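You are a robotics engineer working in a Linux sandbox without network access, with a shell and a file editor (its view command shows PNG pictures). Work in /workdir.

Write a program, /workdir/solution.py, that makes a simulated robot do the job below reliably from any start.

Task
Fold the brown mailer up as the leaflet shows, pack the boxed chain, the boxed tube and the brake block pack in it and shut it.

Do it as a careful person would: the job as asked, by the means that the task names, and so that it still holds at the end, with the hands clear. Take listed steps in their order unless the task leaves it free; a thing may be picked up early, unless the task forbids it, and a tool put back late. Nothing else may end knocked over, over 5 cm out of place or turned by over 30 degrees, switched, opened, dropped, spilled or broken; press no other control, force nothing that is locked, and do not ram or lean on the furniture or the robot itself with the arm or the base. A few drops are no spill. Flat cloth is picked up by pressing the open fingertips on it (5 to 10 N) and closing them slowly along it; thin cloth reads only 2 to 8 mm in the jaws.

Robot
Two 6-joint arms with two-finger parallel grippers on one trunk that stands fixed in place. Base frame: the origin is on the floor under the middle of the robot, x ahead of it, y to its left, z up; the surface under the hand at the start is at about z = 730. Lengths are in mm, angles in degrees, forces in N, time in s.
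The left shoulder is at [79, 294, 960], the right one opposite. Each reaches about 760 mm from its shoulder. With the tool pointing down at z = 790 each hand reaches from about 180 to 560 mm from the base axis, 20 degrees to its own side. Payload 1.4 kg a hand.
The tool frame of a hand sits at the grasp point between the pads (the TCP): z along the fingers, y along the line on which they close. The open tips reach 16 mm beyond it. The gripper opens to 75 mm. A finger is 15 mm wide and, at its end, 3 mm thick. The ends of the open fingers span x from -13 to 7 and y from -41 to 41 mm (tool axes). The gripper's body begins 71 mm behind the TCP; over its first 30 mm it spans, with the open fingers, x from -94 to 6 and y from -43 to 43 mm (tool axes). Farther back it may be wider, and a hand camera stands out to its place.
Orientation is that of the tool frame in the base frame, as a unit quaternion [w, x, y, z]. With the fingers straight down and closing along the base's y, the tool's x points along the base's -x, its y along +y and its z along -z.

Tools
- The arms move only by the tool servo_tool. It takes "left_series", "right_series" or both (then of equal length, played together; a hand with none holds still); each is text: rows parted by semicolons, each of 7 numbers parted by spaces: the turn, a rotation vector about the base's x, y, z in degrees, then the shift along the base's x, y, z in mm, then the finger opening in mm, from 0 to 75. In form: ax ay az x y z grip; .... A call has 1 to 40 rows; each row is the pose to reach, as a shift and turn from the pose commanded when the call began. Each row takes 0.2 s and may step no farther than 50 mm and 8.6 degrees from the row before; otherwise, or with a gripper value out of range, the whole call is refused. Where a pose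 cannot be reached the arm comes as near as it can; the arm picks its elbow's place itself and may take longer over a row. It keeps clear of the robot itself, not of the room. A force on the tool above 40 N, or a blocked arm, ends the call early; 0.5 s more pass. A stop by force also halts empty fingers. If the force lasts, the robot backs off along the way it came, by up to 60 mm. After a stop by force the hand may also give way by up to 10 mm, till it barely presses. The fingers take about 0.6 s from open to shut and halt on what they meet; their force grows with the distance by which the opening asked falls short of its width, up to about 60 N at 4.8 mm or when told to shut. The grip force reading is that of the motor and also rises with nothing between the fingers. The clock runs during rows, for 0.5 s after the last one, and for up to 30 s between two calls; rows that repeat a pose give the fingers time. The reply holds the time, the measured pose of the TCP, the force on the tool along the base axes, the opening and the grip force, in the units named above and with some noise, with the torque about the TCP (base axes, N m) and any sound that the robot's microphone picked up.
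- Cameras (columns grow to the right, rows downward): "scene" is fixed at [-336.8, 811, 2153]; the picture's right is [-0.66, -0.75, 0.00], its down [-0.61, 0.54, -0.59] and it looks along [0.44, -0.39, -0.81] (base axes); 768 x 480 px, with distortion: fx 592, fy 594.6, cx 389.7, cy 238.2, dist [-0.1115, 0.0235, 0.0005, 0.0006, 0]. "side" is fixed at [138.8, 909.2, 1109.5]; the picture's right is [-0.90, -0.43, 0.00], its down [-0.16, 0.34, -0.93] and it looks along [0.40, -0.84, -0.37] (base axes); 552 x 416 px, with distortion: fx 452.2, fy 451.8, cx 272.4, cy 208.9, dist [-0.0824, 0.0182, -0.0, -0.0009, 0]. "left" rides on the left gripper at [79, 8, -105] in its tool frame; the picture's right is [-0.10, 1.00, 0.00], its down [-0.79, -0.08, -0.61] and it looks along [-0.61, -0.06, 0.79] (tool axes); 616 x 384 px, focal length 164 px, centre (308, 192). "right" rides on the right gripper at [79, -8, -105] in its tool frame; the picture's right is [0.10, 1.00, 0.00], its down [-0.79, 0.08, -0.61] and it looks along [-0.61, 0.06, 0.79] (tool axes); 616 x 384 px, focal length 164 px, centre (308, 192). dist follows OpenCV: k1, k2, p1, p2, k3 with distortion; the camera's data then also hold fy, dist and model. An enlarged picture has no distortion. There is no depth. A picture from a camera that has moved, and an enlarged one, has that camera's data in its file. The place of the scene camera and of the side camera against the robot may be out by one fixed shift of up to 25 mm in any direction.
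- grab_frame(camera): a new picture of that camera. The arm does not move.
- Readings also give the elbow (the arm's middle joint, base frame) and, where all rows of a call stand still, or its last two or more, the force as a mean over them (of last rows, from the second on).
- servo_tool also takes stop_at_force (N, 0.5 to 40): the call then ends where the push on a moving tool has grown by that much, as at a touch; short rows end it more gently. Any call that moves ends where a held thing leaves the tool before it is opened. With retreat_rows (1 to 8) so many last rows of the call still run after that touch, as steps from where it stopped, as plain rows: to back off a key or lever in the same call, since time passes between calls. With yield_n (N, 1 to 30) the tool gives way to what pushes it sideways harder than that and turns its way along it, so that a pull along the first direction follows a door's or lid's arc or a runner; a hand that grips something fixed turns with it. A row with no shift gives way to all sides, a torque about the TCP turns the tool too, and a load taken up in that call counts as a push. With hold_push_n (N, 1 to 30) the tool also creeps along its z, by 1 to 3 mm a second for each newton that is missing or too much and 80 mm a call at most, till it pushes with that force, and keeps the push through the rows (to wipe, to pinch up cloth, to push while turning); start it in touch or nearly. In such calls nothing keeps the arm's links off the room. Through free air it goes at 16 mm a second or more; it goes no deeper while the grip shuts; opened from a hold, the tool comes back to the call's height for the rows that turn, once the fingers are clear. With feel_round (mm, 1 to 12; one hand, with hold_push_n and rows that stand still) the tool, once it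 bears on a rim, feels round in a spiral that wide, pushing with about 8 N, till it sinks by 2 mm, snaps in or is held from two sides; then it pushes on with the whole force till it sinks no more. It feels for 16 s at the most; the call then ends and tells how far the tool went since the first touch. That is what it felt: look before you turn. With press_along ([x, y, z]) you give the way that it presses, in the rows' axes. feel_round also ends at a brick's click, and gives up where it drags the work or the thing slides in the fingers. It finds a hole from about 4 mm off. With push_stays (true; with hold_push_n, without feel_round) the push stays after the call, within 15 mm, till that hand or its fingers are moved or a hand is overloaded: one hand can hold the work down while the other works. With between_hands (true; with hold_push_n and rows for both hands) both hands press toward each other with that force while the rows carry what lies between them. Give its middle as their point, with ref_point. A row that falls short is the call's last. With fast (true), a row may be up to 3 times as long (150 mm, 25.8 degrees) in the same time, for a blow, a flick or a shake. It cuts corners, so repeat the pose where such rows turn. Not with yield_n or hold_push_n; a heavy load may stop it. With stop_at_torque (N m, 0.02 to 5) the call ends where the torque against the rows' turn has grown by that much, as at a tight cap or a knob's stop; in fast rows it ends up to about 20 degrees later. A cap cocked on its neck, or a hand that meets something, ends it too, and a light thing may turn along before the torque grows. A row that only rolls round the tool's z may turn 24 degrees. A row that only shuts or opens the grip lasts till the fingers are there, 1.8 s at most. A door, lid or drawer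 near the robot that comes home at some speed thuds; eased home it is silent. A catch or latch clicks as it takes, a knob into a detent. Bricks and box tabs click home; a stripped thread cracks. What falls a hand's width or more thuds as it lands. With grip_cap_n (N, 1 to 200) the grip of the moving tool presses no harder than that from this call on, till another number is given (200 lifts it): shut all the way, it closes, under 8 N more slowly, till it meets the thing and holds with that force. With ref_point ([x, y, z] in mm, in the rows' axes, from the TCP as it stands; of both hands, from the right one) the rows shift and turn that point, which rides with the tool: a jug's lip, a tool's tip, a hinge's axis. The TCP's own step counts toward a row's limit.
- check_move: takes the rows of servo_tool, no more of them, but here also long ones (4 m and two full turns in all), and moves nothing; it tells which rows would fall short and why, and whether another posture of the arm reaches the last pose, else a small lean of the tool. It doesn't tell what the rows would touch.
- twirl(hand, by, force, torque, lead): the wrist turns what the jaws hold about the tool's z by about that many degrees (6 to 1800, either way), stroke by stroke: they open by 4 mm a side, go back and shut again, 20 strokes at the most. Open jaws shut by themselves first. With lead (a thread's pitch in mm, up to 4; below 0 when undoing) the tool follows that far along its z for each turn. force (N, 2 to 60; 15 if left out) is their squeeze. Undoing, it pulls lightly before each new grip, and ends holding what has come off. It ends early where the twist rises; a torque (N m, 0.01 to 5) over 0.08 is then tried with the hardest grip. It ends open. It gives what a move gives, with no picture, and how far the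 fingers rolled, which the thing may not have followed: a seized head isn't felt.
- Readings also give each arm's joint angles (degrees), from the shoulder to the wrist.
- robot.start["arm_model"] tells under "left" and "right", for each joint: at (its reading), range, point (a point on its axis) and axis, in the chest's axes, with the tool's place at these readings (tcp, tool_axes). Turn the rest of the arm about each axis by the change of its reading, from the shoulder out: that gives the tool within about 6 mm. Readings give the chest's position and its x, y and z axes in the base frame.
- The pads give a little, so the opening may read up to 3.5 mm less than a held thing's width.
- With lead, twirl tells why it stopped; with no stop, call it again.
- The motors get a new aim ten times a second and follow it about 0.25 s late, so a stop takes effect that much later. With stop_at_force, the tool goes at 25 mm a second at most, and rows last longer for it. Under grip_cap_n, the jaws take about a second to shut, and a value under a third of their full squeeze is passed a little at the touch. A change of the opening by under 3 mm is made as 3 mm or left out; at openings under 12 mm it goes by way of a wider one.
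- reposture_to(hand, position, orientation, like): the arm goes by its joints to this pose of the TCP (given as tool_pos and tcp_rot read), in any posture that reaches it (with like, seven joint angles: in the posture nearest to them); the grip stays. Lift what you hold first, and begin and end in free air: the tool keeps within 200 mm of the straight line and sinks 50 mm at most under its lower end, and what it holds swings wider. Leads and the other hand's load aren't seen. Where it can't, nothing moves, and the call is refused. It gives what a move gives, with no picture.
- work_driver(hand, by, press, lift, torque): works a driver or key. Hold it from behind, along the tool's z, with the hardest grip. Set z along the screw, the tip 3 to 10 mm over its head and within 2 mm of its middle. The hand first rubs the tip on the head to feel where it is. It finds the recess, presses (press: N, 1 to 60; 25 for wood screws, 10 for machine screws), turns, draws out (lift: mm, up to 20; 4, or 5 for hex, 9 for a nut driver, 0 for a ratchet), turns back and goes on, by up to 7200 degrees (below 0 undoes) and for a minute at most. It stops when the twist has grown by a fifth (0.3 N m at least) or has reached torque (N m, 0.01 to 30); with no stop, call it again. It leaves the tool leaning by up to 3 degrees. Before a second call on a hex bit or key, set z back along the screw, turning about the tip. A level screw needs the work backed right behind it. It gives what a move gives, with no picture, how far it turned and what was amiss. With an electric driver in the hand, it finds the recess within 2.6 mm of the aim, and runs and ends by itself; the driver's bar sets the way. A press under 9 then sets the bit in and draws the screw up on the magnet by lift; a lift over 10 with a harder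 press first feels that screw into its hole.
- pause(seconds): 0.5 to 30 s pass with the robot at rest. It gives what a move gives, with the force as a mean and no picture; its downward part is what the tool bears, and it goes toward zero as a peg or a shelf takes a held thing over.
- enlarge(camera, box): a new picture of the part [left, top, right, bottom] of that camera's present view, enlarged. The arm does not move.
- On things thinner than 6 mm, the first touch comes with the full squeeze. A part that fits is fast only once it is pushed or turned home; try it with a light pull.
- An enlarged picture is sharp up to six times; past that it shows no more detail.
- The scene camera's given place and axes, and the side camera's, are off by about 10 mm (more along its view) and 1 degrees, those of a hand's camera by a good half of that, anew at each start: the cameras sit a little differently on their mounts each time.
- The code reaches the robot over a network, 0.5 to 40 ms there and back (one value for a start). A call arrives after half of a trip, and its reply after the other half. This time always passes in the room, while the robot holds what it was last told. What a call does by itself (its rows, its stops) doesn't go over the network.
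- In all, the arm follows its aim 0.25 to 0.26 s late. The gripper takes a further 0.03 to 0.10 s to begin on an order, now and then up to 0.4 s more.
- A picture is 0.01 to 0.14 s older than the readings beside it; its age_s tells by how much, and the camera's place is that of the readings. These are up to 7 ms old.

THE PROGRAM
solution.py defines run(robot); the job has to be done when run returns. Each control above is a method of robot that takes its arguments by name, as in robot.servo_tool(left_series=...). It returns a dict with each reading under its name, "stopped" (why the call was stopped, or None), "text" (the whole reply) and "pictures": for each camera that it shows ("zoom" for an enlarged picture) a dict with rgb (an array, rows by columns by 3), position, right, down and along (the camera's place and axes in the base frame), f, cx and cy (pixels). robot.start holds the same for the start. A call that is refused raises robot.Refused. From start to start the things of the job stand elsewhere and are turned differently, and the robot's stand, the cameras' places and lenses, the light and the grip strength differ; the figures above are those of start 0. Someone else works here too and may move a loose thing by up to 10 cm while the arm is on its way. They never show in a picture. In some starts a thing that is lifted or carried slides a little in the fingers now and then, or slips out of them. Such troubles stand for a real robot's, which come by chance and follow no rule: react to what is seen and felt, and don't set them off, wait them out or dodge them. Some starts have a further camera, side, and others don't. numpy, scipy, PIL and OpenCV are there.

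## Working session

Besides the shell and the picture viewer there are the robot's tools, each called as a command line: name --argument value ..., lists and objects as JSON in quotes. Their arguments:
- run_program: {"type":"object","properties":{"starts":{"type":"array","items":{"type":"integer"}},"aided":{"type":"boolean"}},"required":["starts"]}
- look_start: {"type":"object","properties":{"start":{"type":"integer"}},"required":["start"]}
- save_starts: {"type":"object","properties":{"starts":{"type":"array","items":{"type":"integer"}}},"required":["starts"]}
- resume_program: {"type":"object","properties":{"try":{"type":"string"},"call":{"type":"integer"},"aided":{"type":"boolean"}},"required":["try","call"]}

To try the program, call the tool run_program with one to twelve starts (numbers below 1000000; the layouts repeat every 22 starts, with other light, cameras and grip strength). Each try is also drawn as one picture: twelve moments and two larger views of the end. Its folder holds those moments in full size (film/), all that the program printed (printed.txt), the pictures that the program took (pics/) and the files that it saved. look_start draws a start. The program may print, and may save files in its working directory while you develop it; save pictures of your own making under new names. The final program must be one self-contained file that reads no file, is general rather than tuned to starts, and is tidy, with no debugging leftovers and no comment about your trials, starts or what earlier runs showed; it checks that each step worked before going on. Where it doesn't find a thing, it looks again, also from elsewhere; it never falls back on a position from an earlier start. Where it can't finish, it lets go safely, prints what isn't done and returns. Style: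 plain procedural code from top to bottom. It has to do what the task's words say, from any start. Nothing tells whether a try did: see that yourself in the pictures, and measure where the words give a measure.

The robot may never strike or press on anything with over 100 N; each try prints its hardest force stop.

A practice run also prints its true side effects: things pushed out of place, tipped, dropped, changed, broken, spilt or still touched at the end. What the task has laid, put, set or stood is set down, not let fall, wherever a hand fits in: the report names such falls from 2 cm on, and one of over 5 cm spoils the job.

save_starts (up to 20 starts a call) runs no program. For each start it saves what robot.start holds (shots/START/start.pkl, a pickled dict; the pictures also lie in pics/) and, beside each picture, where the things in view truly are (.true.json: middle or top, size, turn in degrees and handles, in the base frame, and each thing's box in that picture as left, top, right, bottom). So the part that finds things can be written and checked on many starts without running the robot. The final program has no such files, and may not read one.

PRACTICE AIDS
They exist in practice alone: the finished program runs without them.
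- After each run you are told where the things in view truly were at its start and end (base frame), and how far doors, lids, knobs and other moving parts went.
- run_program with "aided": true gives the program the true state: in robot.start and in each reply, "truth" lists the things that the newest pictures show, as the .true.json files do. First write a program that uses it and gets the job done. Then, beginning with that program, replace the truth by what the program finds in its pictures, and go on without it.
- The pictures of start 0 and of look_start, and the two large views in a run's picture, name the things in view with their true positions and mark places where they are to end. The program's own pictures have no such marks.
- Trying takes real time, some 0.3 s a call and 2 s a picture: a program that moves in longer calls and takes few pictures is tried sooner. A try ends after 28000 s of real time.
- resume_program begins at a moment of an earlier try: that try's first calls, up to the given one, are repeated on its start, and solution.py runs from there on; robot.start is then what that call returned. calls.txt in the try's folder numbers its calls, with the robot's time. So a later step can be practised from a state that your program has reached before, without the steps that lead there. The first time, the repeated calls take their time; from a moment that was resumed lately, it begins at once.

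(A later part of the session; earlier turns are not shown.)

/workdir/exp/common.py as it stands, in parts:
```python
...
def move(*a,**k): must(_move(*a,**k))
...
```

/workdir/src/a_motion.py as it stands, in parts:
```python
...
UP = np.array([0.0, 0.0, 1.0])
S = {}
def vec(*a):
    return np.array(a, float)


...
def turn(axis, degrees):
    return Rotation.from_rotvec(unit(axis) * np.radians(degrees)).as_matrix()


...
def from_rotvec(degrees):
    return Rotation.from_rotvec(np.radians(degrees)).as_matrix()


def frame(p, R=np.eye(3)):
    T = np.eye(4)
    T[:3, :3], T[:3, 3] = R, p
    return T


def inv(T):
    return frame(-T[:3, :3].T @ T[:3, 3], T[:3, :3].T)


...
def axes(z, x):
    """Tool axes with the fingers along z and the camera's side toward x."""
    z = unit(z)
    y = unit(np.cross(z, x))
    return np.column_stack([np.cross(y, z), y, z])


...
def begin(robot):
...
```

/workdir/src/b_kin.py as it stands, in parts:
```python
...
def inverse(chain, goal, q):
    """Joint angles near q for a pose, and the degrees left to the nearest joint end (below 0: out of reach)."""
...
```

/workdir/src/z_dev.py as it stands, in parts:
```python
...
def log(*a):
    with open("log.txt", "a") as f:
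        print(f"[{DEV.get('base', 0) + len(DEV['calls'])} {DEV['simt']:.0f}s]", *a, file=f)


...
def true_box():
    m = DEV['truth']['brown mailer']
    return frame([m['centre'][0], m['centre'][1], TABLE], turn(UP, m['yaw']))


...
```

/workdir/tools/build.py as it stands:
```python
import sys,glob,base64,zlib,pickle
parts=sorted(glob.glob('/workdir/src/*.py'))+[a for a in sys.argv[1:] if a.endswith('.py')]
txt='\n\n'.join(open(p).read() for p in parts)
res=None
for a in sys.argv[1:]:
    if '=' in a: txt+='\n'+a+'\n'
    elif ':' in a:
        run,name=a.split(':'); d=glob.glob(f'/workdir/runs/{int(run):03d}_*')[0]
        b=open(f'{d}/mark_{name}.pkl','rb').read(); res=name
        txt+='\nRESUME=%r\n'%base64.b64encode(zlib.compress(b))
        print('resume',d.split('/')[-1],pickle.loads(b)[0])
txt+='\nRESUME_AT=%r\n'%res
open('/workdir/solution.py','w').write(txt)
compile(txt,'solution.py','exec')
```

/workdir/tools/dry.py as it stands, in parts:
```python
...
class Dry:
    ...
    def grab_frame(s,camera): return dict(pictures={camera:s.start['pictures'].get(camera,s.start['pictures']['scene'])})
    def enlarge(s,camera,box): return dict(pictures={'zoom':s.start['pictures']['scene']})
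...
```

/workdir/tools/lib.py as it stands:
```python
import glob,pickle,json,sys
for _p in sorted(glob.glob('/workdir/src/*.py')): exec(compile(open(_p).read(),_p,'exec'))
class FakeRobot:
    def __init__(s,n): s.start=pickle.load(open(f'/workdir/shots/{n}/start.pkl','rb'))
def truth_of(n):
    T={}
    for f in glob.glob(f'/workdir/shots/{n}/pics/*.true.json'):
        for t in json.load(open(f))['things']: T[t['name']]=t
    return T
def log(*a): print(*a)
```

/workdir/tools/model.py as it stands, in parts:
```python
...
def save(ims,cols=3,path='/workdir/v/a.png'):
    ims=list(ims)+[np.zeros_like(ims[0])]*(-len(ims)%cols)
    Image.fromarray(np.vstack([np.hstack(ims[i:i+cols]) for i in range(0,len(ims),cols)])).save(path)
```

View /workdir/v/a.png

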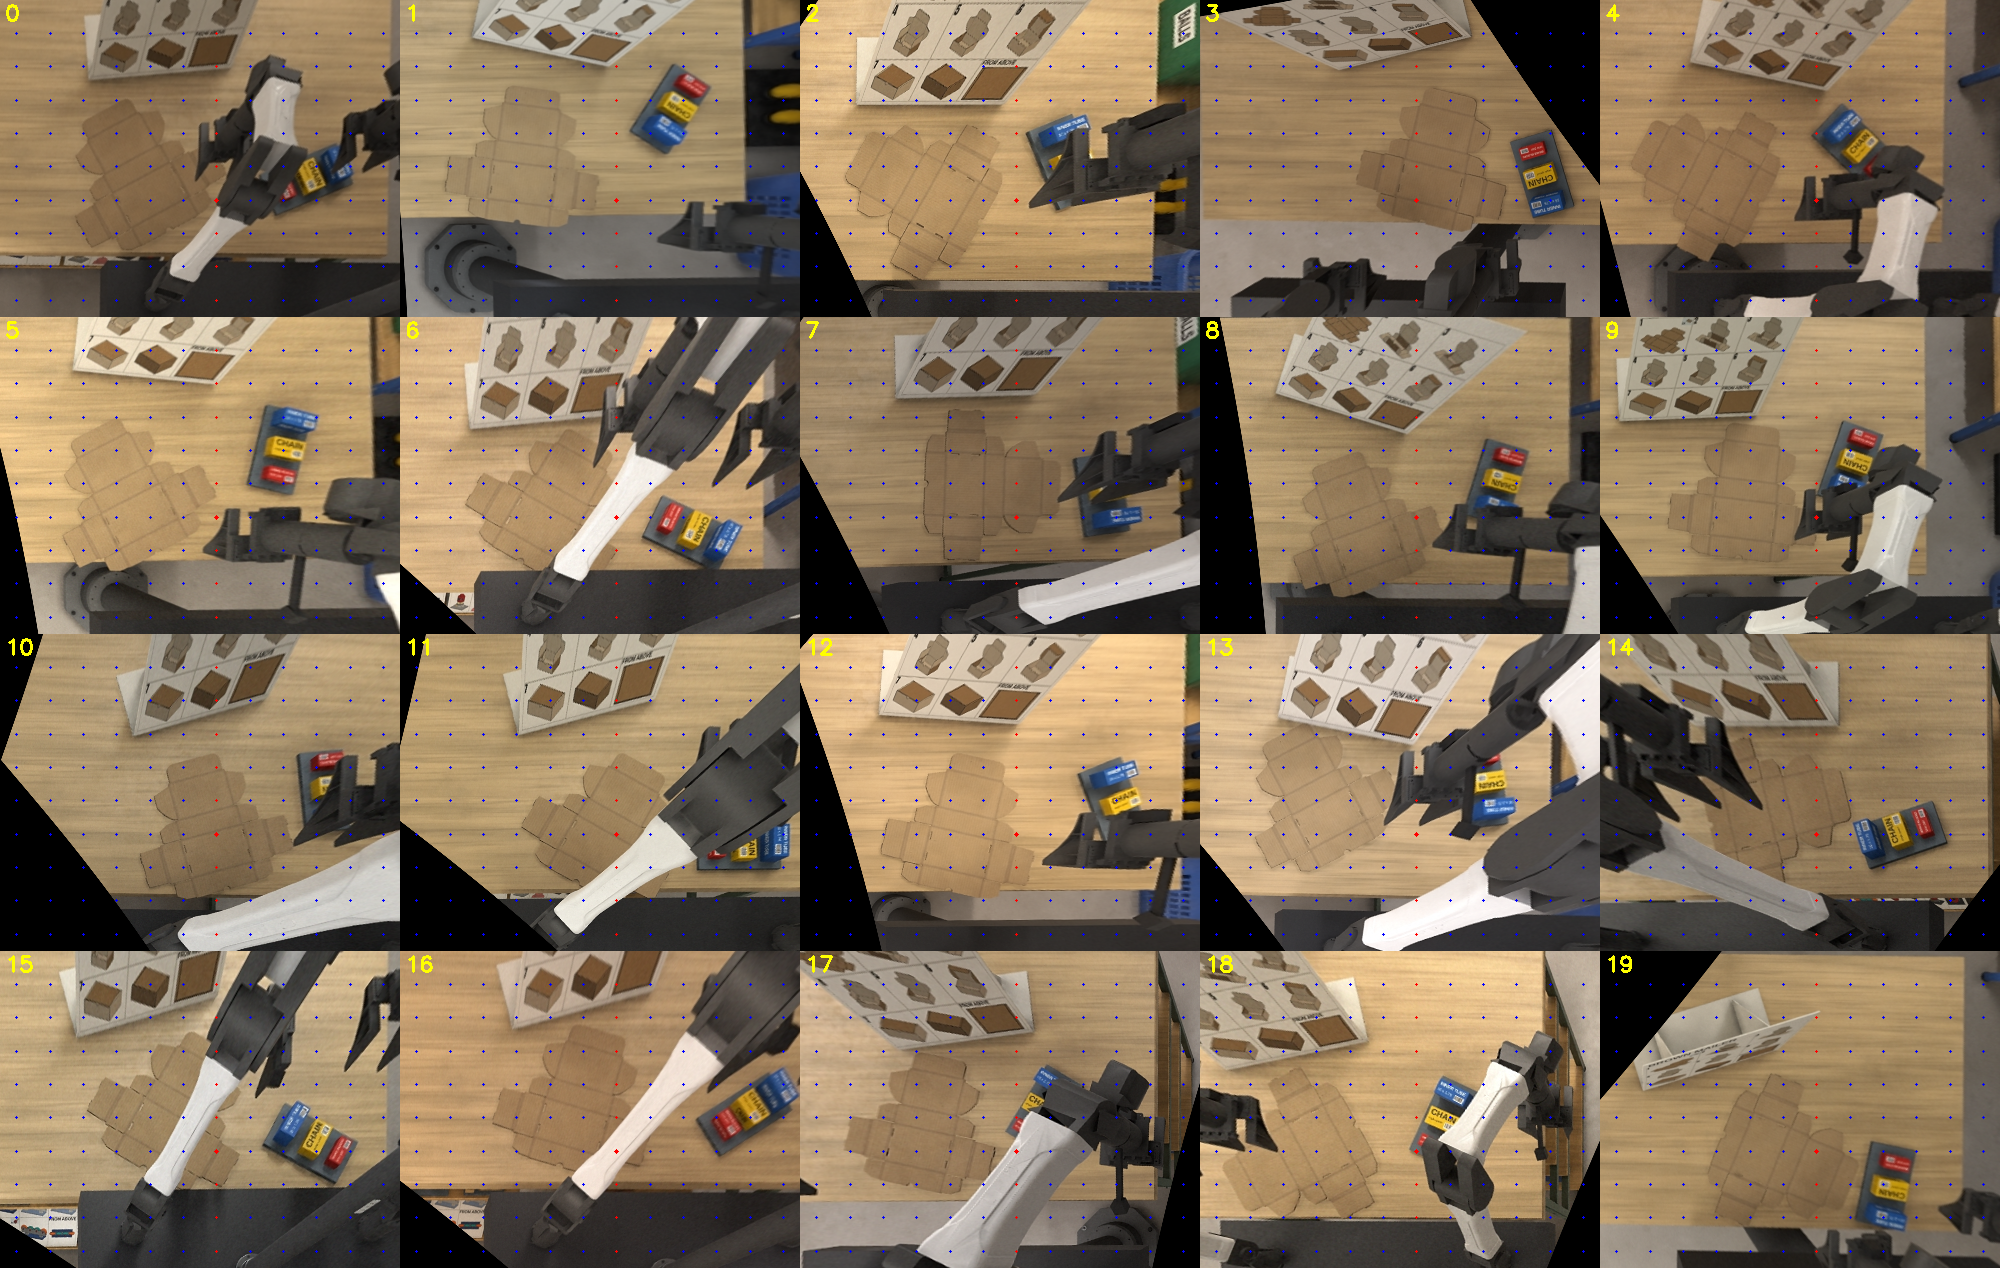

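```bash
cd /workdir && cat > exp/c1.py <<'E'
def main(robot):
    begin(robot)
    M=true_box(); c=M[:3,3]; out=[]
    rng=np.random.default_rng(1)
    def shot(hand):
        p=robot.grab_frame(camera=hand)['pictures'][hand]
        out.append(dict(pic=p,read=S[hand]['read'].copy(),q=S[hand]['joints'].copy(),w=S[hand]['width'],hand=hand,M=M))
    def zoom(hand,box):
        p=robot.enlarge(camera=hand,box=box)['pictures']['zoom']
        out.append(dict(pic=p,read=S[hand]['read'].copy(),q=S[hand]['joints'].copy(),w=S[hand]['width'],hand=hand,M=M,zoom=box))
    q=S['left']['joints']; k=0
    P=[(0,0,0,170,0,0),(0,0,0,100,0,0),(0,0,0,40,0,0),(0,0,45,100,0,0),(0,0,85,100,0,0),(0,25,85,80,0,0),(20,0,85,80,0,0),(0,0,45,100,0,0),(0,0,0,100,0,0),(0,0,-45,100,0,0),(0,0,-85,100,0,0),(0,-25,-85,80,0,0),(0,0,0,100,0,0),
       (0,30,0,80,0,0),(0,55,0,60,0,0),(0,0,0,100,0,0),(0,-30,0,80,0,0),(0,-55,0,60,0,0),(0,0,0,100,0,0),(25,0,0,100,0,0),(45,0,0,100,60,0),(0,0,0,100,0,0),(-20,0,0,60,-40,0),(0,0,0,80,0,120),(0,0,0,80,0,-120),(10,0,0,60,120,0),(0,0,0,80,-60,0)]
    for i,(a,b,r,h,dx,dy) in enumerate(P):
        R=turn([0,1,0],-a)@turn([1,0,0],b)@turn(UP,r)@axes(-UP,[-1,0,0])
        T=frame(c+[dx,dy,h],R)
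        q2,m=inverse(S['left']['chain'],T,S['left']['joints'])
        if m<3 or q2[2]>160 or q2[2]<40: log('skip',i); continue
        move('left',[T],rest=3,grip=(0,40,75)[i%3],speed=200); shot('left')
        if i<3: zoom('left',[154,10,462,202]); zoom('left',[231,130,385,226])
    pickle.dump(out,open('shots.pkl','wb'))
E
python3 tools/build.py exp/common.py exp/c1.py && python3 tools/dry.py 0 v; python3 tools/dry.py 12 v
```

```text
[60 56s] real time 0.14185214042663574
[16 9s] skip 5
[32 27s] skip 14
[56 51s] real time 0.15784478187561035
```

run_program --starts '[0,12]' --aided true

```text
start 0: the program ran to its end; ended at 57 s after 60 calls; force stops 0; side effects: none; picture: runs/033_start0/film.png
truly, at the start (base frame, mm): brown mailer middle [407.0, 270.0, 731.0], turned -61.0 degrees; boxed chain middle [454.0, -181.0, 749.0], turned -156.0 degrees; brown mailer inside top [410.0, 272.0, 733.0], turned -61.0 degrees; boxed tube middle [486.0, -257.0, 755.0], turned -159.0 degrees; brake block pack middle [424.0, -111.0, 748.0], turned -157.0 degrees; brown mailer front wall middle [329.0, 226.0, 731.0], turned to 0.0 degrees (shut 90.0, open 0.0); brown mailer right front ear middle [389.0, 121.0, 731.0], turned to -0.0 degrees (shut 90.0, open 0.0); bicycle spares board middle [455.0, -183.0, 734.0], turned -157.0 degrees; brown mailer right outer wall middle [470.0, 157.0, 731.0], turned to -0.0 degrees (shut 90.0, open 0.0); brown mailer left front ear middle [271.0, 333.0, 731.0], turned to -0.0 degrees (shut 90.0, open 0.0); brown mailer right wall top middle [486.0, 127.0, 731.0], turned to 0.0 degrees (shut 90.0, open 0.0); brown mailer back wall middle [485.0, 313.0, 731.0], turned to -0.0 degrees (shut 90.0, open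 0.0); brown mailer right inner wall middle [502.0, 98.0, 731.0], turned to 0.0 degrees (shut 90.0, open 0.0); brown mailer left outer wall middle [344.0, 382.0, 731.0], turned to -0.0 degrees (shut 90.0, open 0.0); brown mailer right back ear middle [543.0, 207.0, 731.0], turned to 0.0 degrees (shut 90.0, open 0.0); brown mailer left wall top middle [328.0, 412.0, 731.0], turned to 0.0 degrees (shut 90.0, open 0.0)
truly, at the end (base frame, mm): brown mailer middle [407.0, 270.0, 731.0], turned -61.0 degrees; boxed chain middle [454.0, -181.0, 749.0], turned -156.0 degrees; brown mailer inside top [410.0, 272.0, 733.0], turned -61.0 degrees; boxed tube middle [486.0, -257.0, 755.0], turned -159.0 degrees; brake block pack middle [424.0, -111.0, 748.0], turned -157.0 degrees; brown mailer front wall middle [329.0, 226.0, 731.0], turned to 0.0 degrees (shut 90.0, open 0.0); brown mailer left front ear middle [271.0, 333.0, 731.0], turned to -0.0 degrees (shut 90.0, open 0.0); brown mailer left outer wall middle [344.0, 382.0, 731.0], turned to -0.0 degrees (shut 90.0, open 0.0); brown mailer left wall top middle [328.0, 412.0, 731.0], turned to 0.0 degrees (shut 90.0, open 0.0); brown mailer back wall middle [485.0, 313.0, 731.0], turned to -0.0 degrees (shut 90.0, open 0.0); brown mailer right front ear middle [389.0, 121.0, 731.0], turned to -0.0 degrees (shut 90.0, open 0.0); brown mailer left back ear middle [425.0, 418.0, 731.0], turned to 0.0 degrees (shut 90.0, open 0.0); brown mailer right outer wall middle [470.0, 157.0, 731.0], turned to -0.0 degrees (shut 90.0, open 0.0); brown mailer left inner wall middle [312.0, 441.0, 731.0], turned to 0.0 degrees (shut 90.0, open 0.0); brown mailer right wall top middle [486.0, 127.0, 731.0], turned to 0.0 degrees (shut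 90.0, open 0.0); brown mailer right back ear middle [543.0, 207.0, 731.0], turned to 0.0 degrees (shut 90.0, open 0.0)
truly, parts that move: brown mailer front wall turns from 90 (shut) to 0 (open) degrees: 0 at the start, 0 to 0 on the way, 0 at the end; brown mailer right front ear turns from 90 (shut) to 0 (open) degrees: -0 at the start, -0 to -0 on the way, -0 at the end; brown mailer right outer wall turns from 90 (shut) to 0 (open) degrees: -0 at the start, -0 to -0 on the way, -0 at the end; brown mailer left front ear turns from 90 (shut) to 0 (open) degrees: -0 at the start, -0 to -0 on the way, -0 at the end; brown mailer right wall top turns from 90 (shut) to 0 (open) degrees: 0 at the start, 0 to 0 on the way, 0 at the end; brown mailer back wall turns from 90 (shut) to 0 (open) degrees: -0 at the start, -0 to -0 on the way, -0 at the end; brown mailer right inner wall turns from 90 (shut) to 0 (open) degrees: 0 at the start, 0 to 0 on the way, 0 at the end; brown mailer left outer wall turns from 90 (shut) to 0 (open) degrees: -0 at the start, -0 to -0 on the way, -0 at the end

start 12: the program ran to its end; ended at 53 s after 56 calls; force stops 0; side effects: none; picture: runs/033_start12/film.png
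truly, at the start (base frame, mm): brown mailer middle [353.0, 157.0, 731.0], turned -103.0 degrees; boxed chain middle [497.0, -308.0, 749.0], turned -67.0 degrees; brown mailer inside top [357.0, 156.0, 733.0], turned -103.0 degrees; boxed tube middle [574.0, -278.0, 755.0], turned -70.0 degrees; brake block pack middle [427.0, -336.0, 748.0], turned -68.0 degrees; brown mailer right outer wall middle [325.0, 32.0, 731.0], turned to -0.0 degrees (shut 90.0, open 0.0); brown mailer right front ear middle [240.0, 59.0, 731.0], turned to -0.0 degrees (shut 90.0, open 0.0); brown mailer right wall top middle [317.0, -1.0, 731.0], turned to 0.0 degrees (shut 90.0, open 0.0); brown mailer front wall middle [266.0, 177.0, 731.0], turned to 0.0 degrees (shut 90.0, open 0.0); brown mailer right back ear middle [412.0, 20.0, 731.0], turned to 0.0 degrees (shut 90.0, open 0.0); brown mailer right inner wall middle [310.0, -34.0, 731.0], turned to 0.0 degrees (shut 90.0, open 0.0); brown mailer back wall middle [441.0, 137.0, 731.0], turned to -0.0 degrees (shut 90.0, open 0.0); brown mailer right lid wing middle [503.0, 11.0, 731.0], turned to 0.0 degrees (shut 90.0, open 0.0); brown mailer left outer wall middle [382.0, 283.0, 731.0], turned to -0.0 degrees (shut 90.0, open 0.0); brown mailer left front ear middle [295.0, 295.0, 731.0], turned to -0.0 degrees (shut 90.0, open 0.0); brown mailer lid middle [526.0, 118.0, 731.0], turned to -0.0 degrees (shut 90.0, open 0.0)
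truly, at the end (base frame, mm): brown mailer middle [353.0, 157.0, 731.0], turned -103.0 degrees; boxed chain middle [497.0, -308.0, 749.0], turned -67.0 degrees; brown mailer inside top [357.0, 156.0, 733.0], turned -103.0 degrees; boxed tube middle [574.0, -278.0, 755.0], turned -70.0 degrees; brake block pack middle [427.0, -336.0, 748.0], turned -68.0 degrees; brown mailer front wall middle [266.0, 177.0, 731.0], turned to 0.0 degrees (shut 90.0, open 0.0); brown mailer right front ear middle [240.0, 59.0, 731.0], turned to -0.0 degrees (shut 90.0, open 0.0); brown mailer right outer wall middle [325.0, 32.0, 731.0], turned to -0.0 degrees (shut 90.0, open 0.0); brown mailer left front ear middle [295.0, 295.0, 731.0], turned to -0.0 degrees (shut 90.0, open 0.0); brown mailer back wall middle [441.0, 137.0, 731.0], turned to -0.0 degrees (shut 90.0, open 0.0); brown mailer left outer wall middle [382.0, 283.0, 731.0], turned to -0.0 degrees (shut 90.0, open 0.0); brown mailer right wall top middle [317.0, -1.0, 731.0], turned to 0.0 degrees (shut 90.0, open 0.0); brown mailer right back ear middle [412.0, 20.0, 731.0], turned to 0.0 degrees (shut 90.0, open 0.0); brown mailer left wall top middle [390.0, 316.0, 731.0], turned to 0.0 degrees (shut 90.0, open 0.0); brown mailer right inner wall middle [310.0, -34.0, 731.0], turned to 0.0 degrees (shut 90.0, open 0.0); brown mailer left back ear middle [466.0, 256.0, 731.0], turned to 0.0 degrees (shut 90.0, open 0.0)
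truly, parts that move: brown mailer right outer wall turns from 90 (shut) to 0 (open) degrees: -0 at the start, -0 to -0 on the way, -0 at the end; brown mailer right front ear turns from 90 (shut) to 0 (open) degrees: -0 at the start, -0 to -0 on the way, -0 at the end; brown mailer right wall top turns from 90 (shut) to 0 (open) degrees: 0 at the start, 0 to 0 on the way, 0 at the end; brown mailer front wall turns from 90 (shut) to 0 (open) degrees: 0 at the start, 0 to 0 on the way, 0 at the end; brown mailer right back ear turns from 90 (shut) to 0 (open) degrees: 0 at the start, 0 to 0 on the way, 0 at the end; brown mailer right inner wall turns from 90 (shut) to 0 (open) degrees: 0 at the start, 0 to 0 on the way, 0 at the end; brown mailer back wall turns from 90 (shut) to 0 (open) degrees: -0 at the start, -0 to -0 on the way, -0 at the end; brown mailer right lid wing turns from 90 (shut) to 0 (open) degrees: 0 at the start, 0 to 0 on the way, 0 at the end
```

```bash
cd /workdir && python3 - <<'E'
import pickle,numpy as np
from PIL import Image
o=pickle.load(open('runs/033_start0/shots.pkl','rb')); o2=pickle.load(open('runs/033_start12/shots.pkl','rb'))
print([x['pic']['rgb'].shape for x in o[:3]], {k:v for k,v in o[1]['pic'].items() if k!='rgb'})
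ims=[Image.fromarray(x['pic']['rgb']).resize((616,384)) for x in (o[0],o[1],o[2],o2[3],o2[4],o2[5],o[6],o2[7],o[8])]
Image.fromarray(np.vstack([np.hstack(ims[i:i+3]) for i in (0,3,6)])).save('v/a.png')
E
cat runs/033_start0/log.txt
```

```text
[(384, 616, 3), (384, 616, 3), (384, 616, 3)] {'position': array([ 326.6,  278.3, 1020.4]), 'right': array([0.0907, 0.9958, 0.0104]), 'down': array([ 0.7846, -0.0778,  0.6152]), 'along': array([ 0.6134, -0.0476, -0.7883]), 'f': 327.2, 'cx': 308.0, 'cy': 364.0, 'age_s': 0.025}
[60 57s] real time 52.01453614234924
```

View /workdir/v/a.png

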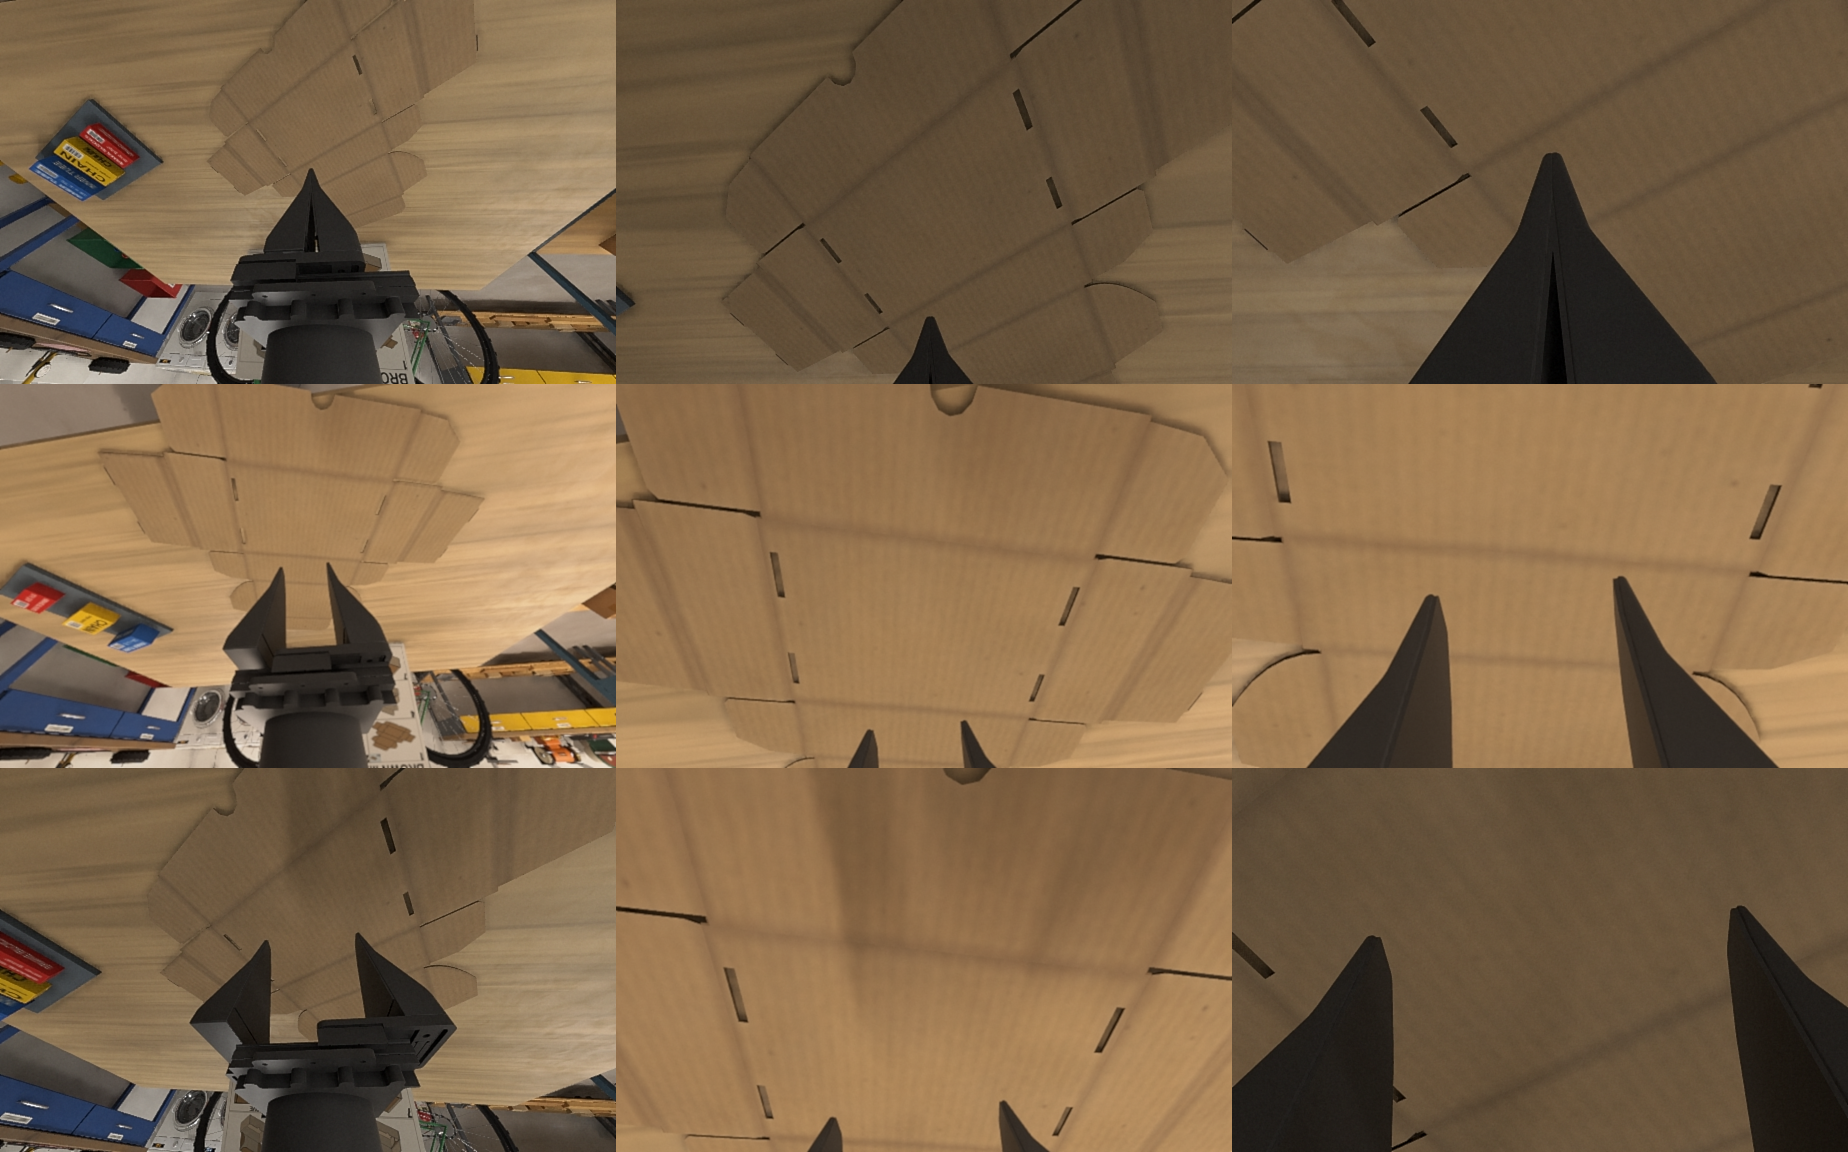

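```bash
cd /workdir && cat > tools/g1.py <<'E'
exec(open('/workdir/tools/lib.py').read())
from scipy.ndimage import gaussian_filter1d
def cam_pose(p): return frame(p['position'],Rotation.from_matrix(np.column_stack([p['right'],p['down'],p['along']])).as_matrix())
def proj(p,C,X):
    L=(X-C[:3,3])@C[:3,:3]; z=np.maximum(L[...,2],1)
    return np.stack([p['cx']-.5+p['f']*L[...,0]/z,p['cy']-.5+p['f']*L[...,1]/z],-1)
LINES=[((-90,v),(90,v)) for v in (-59,59)]+[((-80,v),(80,v)) for v in (120,234.3)]+[((s*u,a),(s*u,b)) for s in(1,-1) for u,a,b in((95,65,115),(95,-115,-65),(162.6,-50,50),(87,128,228),(98.3,-14,14))]
SEG=[]
for a,b in LINES:
    a,b=vec(*a,3),vec(*b,3); n=max(1,round(np.linalg.norm(b-a)/40))
    SEG+=[(a+(b-a)*i/n,a+(b-a)*(i+1)/n) for i in range(n)]
SEG=np.array(SEG); N=np.cross(UP,SEG[:,1]-SEG[:,0]); N/=np.linalg.norm(N,axis=1)[:,None]
def fit(o):
    p=o['pic']; C=inv(o['M'])@cam_pose(p); g=np.log(p['rgb'].astype(np.float32)[...,1]+3)
    r=p['rgb'].astype(np.float32); bad=cv2.dilate((r[...,0]<1.3*r[...,2]+5).astype(np.uint8),np.ones((5,5))); g[bad>0]=np.nan; C0=C.copy(); x=np.zeros(6)
    for R in (22,10,4,3):
        t=np.arange(-R-9,R+9.1,.5); s=np.linspace(0,1,40)
        X=SEG[:,0,None,None]+(SEG[:,1]-SEG[:,0])[:,None,None]*s[:,None,None]+N[:,None,None]*t[:,None]
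        u=proj(p,C,X).astype(np.float32).reshape(-1,len(t),2)
        pr=cv2.remap(g,u[...,0],u[...,1],cv2.INTER_LINEAR,borderValue=np.nan).reshape(len(SEG),40,-1).mean(1)
        ok=~np.isnan(pr).any(1); re=gaussian_filter1d(np.nan_to_num(pr),5,axis=1,order=2)[:,18:-18]; k=re.argmax(1).clip(1,re.shape[1]-2); i=np.arange(len(k))
        d=t[18:-18][k]+.25*np.clip((re[i,k-1]-re[i,k+1])/(re[i,k-1]-2*re[i,k]+re[i,k+1]-1e-12),-1,1)
        rays=(SEG.mean(1)+N*d[:,None]-C[:3,3])@C[:3,:3]
        def res(x):
            K=C0@frame(x[:3],from_rotvec(x[3:])); w=rays@K[:3,:3].T; P=K[:3,3]+w*((3-K[2,3])/w[:,2])[:,None]
            return np.r_[((P-SEG.mean(1))*N).sum(1)[ok],x[:3]/60,x[3:]/20]
        x=least_squares(res,x,loss='cauchy',f_scale=R/5).x; C=C0@frame(x[:3],from_rotvec(x[3:]))
    e=np.full(len(SEG),np.nan); e[ok]=res(x)[:-6]
    return C,x,e,bad
if __name__=='__main__':
    us=np.arange(-240,240,1/3); vs=np.arange(300,-130,-1/3); G=np.stack([*np.meshgrid(us,vs),np.full((len(vs),len(us)),3.)],-1)
    acc=0;W=1e-9;E=[]
    for run in ('033_start0','033_start12'):
      for o in pickle.load(open(f'runs/{run}/shots.pkl','rb')):
        C,x,e,bad=fit(o); n=(abs(e)<1).sum(); print(x,n,(~np.isnan(e)).sum(),round(np.nanmedian(abs(e)),2))
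        if n<10: continue
        E.append(e)
        u=proj(o['pic'],C,G).astype(np.float32); im=cv2.remap(o['pic']['rgb'].astype(np.float32),u[...,0],u[...,1],cv2.INTER_CUBIC)
        m=cv2.remap(1-bad,u[...,0],u[...,1],cv2.INTER_NEAREST); m=cv2.erode(m,np.ones((9,9)))
        a,b=np.gradient(u,axis=0),np.gradient(u,axis=1); w=m*abs(a[...,0]*b[...,1]-a[...,1]*b[...,0])**1.5
        im/=np.median(im[750:1050,480:960][m[750:1050,480:960]>0],0); acc=acc+im*w[...,None]; W=W+w
    print(np.c_[SEG.mean(1)[:,:2],np.nanmedian(E,0)[:,None]*N[:,:2]].tolist().__repr__()[:0]); print(np.c_[SEG.mean(1)[:,:2],(np.nanmedian(E,0)[:,None]*N[:,:2]).sum(1)].T)
    im=acc/W[...,None]; np.save('v/mosaic.npy',im.astype(np.float16)); Image.fromarray(np.clip(128+(im-1)*400,0,255).astype(np.uint8)).save('v/a.png')
E
python3 tools/g1.py 2>&1 | tail -75
```

```text
[ 1.6  8.2 -0.8  0.5 -2.  -2.8] 19 22 0.17
[-8.2 22.2  3.7  3.1 -0.6 -1.7] 16 19 0.14
[-13.1  14.3   3.4   1.6   0.5  -2.4] 9 10 0.1
[ 1.5  8.9 -1.3  0.6 -2.4 -2.5] 15 17 0.18
[-3.8 17.4  1.5  2.7 -1.3 -2. ] 10 12 0.09
[-3.7  2.2 -0.5 -0.9 -2.  -0.7] 2 2 0.0
[-2.8 11.6 -1.7  1.3 -1.2 -2. ] 14 14 0.18
[-0.8 -9.5 15.3  1.1  1.8 -1. ] 4 5 0.36
[ 0.4  0.9 -0.1 -0.4  0.2  0. ] 1 1 0.0
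[10.5  4.7  1.5  0.6 -3.3 -2.6] 13 18 0.48
[-3.8 12.9 -1.9  2.7  0.  -0.8] 18 18 0.14
[-3.9 12.6  1.   2.8  0.5 -0.2] 17 18 0.12
[-4.  12.5 -0.8  2.3  0.4 -0.9] 18 19 0.2
[ 9.8  6.7  1.9  1.  -3.  -3. ] 10 17 0.47
[11.9  2.6 -1.8 -0.7 -3.9 -4.1] 18 19 0.26
[ 2.3  0.1 -0.9 -1.7 -2.3 -3. ] 24 24 0.12
[-3.3 -4.5  0.7 -3.5 -1.1 -2. ] 15 16 0.14
[-2.9  1.3 -0.9 -3.2 -0.1 -1.5] 15 15 0.11
[-3.3 15.5  1.2  2.  -1.2 -2.2] 16 19 0.29
[-6.5  5.4  3.6  0.7 -0.9 -1.8] 14 16 0.25
[-11.9 -23.   21.7  -4.4   1.4   1. ] 12 21 0.38
[-4.  15.4  1.   2.4 -1.  -2. ] 16 19 0.31
[-25.   16.1  15.1   3.6   5.4   0.4] 12 14 0.19
[-18.6   9.4 -20.3  -2.    3.3   4. ] 9 16 0.41
[-4.5 15.4  1.7  2.2 -1.3 -2. ] 16 19 0.29
[ 2.1  6.4 -1.   0.7 -2.2 -2.5] 19 21 0.13
[ 2.4  4.4  0.2  0.5 -2.1 -2.2] 17 19 0.2
[-4.6 14.2  0.9  1.8 -1.2 -1.9] 16 19 0.21
[10.1 -1.2  0.3 -2.2 -4.4 -3.3] 11 12 0.08
[-27.3 -26.3   5.8  -5.6   2.7  -0.2] 10 19 0.77
[ 3.2  8.2 -1.4  1.  -2.  -2.4] 24 24 0.18
[-1.7  8.2  3.7  1.4 -0.9 -1.9] 14 15 0.21
[10.7 -0.8  2.  -1.1 -3.8 -4.1] 9 12 0.16
[ -7.  -15.5  -8.4  -4.9   0.4   2.1] 22 27 0.16
[  6.1 -25.5  -5.9  -6.7  -1.5   1.6] 17 22 0.49
[ -4.4 -14.3  -8.4  -4.8   0.1   2.1] 14 14 0.11
[-12.2   2.6   1.8   0.6   0.9   3. ] 11 20 0.32
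[  8.4 -10.5  -8.3  -3.9  -2.3   0.5] 12 14 0.25
[  2.5   0.4 -20.8  -2.   -0.4   2.5] 6 6 0.02
[-9.3  6.5 -3.   0.9  2.3 -0.8] 8 18 1.5
[-0.2  0.6 -8.3 -0.1 -0.8  1.9] 6 6 0.05
[-0.2  1.7 -0.1 -0.9  0.1  2.7] 2 2 0.01
[-21.1   1.7  -6.9   0.5   2.3   4.2] 14 22 0.44
[ 11.4 -10.9 -14.4  -2.   -4.2  -1.5] 25 28 0.14
[-26.8 -14.1 -22.4  -3.6   3.    4.3] 15 26 0.67
[-24.1  15.1  -7.1   2.5   2.6   4.7] 16 22 0.29
[-6.4 13.7  2.   2.3  2.2 -0.8] 10 23 1.97
[10.7 18.7  1.1  3.2 -0.9  0.3] 14 21 0.63
[38.4 12.4 -3.2  1.8 -4.6 -3. ] 14 24 0.8
[20.7  9.9 -4.4  2.4 -1.6 -0.5] 13 25 0.7
[  3.4 -21.5  -6.   -6.3  -1.4   1.9] 15 22 0.38
[ -3.7 -18.7  -7.   -5.9  -0.7  -0.8] 14 18 0.31
[  4.1 -21.4  -5.5  -6.3  -1.1   1.7] 17 22 0.35
[-0.6 -2.1 -2.8 -0.2  1.6  1.4] 8 18 1.38
[  8.9  -1.7 -12.    2.1  -1.3   2.4] 10 20 0.98
[  3.9 -21.6  -5.9  -6.4  -1.3   1.8] 15 22 0.33
[-16.1   9.2  -6.7   0.2   3.1   1.5] 13 26 0.85
[27.3 24.7  7.5  2.8 -7.2 -0.4] 9 18 0.82
[  3.5 -21.7  -6.3  -6.4  -1.3   1.7] 16 22 0.29
[ -6.8 -11.9   0.9  -3.2   0.9   2.9] 8 13 0.11
[ -1.6 -17.7  -6.5  -5.1   1.1   2.6] 15 21 0.33
[  1.4 -17.9 -10.4  -5.3  -2.    1.2] 19 24 0.29
[ -4.9 -11.9 -11.3  -4.5   0.6   2. ] 16 17 0.19
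[-4.9 -1.4 -3.3 -1.2  1.2 -0. ] 9 20 1.53

[[ -67.5  -22.5   22.5   67.5  -67.5  -22.5   22.5   67.5  -60.   -20.    20.    60.   -60.   -20.    20.    60.    95.    95.   162.6  162.6   87.    87.    98.3  -95.   -95.  -162.6 -162.6  -87.
   -87.   -98.3]
 [ -59.   -59.   -59.   -59.    59.    59.    59.    59.   120.   120.   120.   120.   234.3  234.3  234.3  234.3   90.   -90.   -25.    25.   153.   203.     0.    90.   -90.   -25.    25.   153.
   203.     0. ]
 [  -0.     0.2    0.    -0.1    0.2    0.    -0.1    0.1   -0.1   -0.1    0.    -0.1    0.     0.    -0.1    0.    -0.    -0.1    0.2    0.5   -0.     0.1   -0.2    0.1   -0.    -0.3    0.    -0.2
    -0.     0.8]]
```

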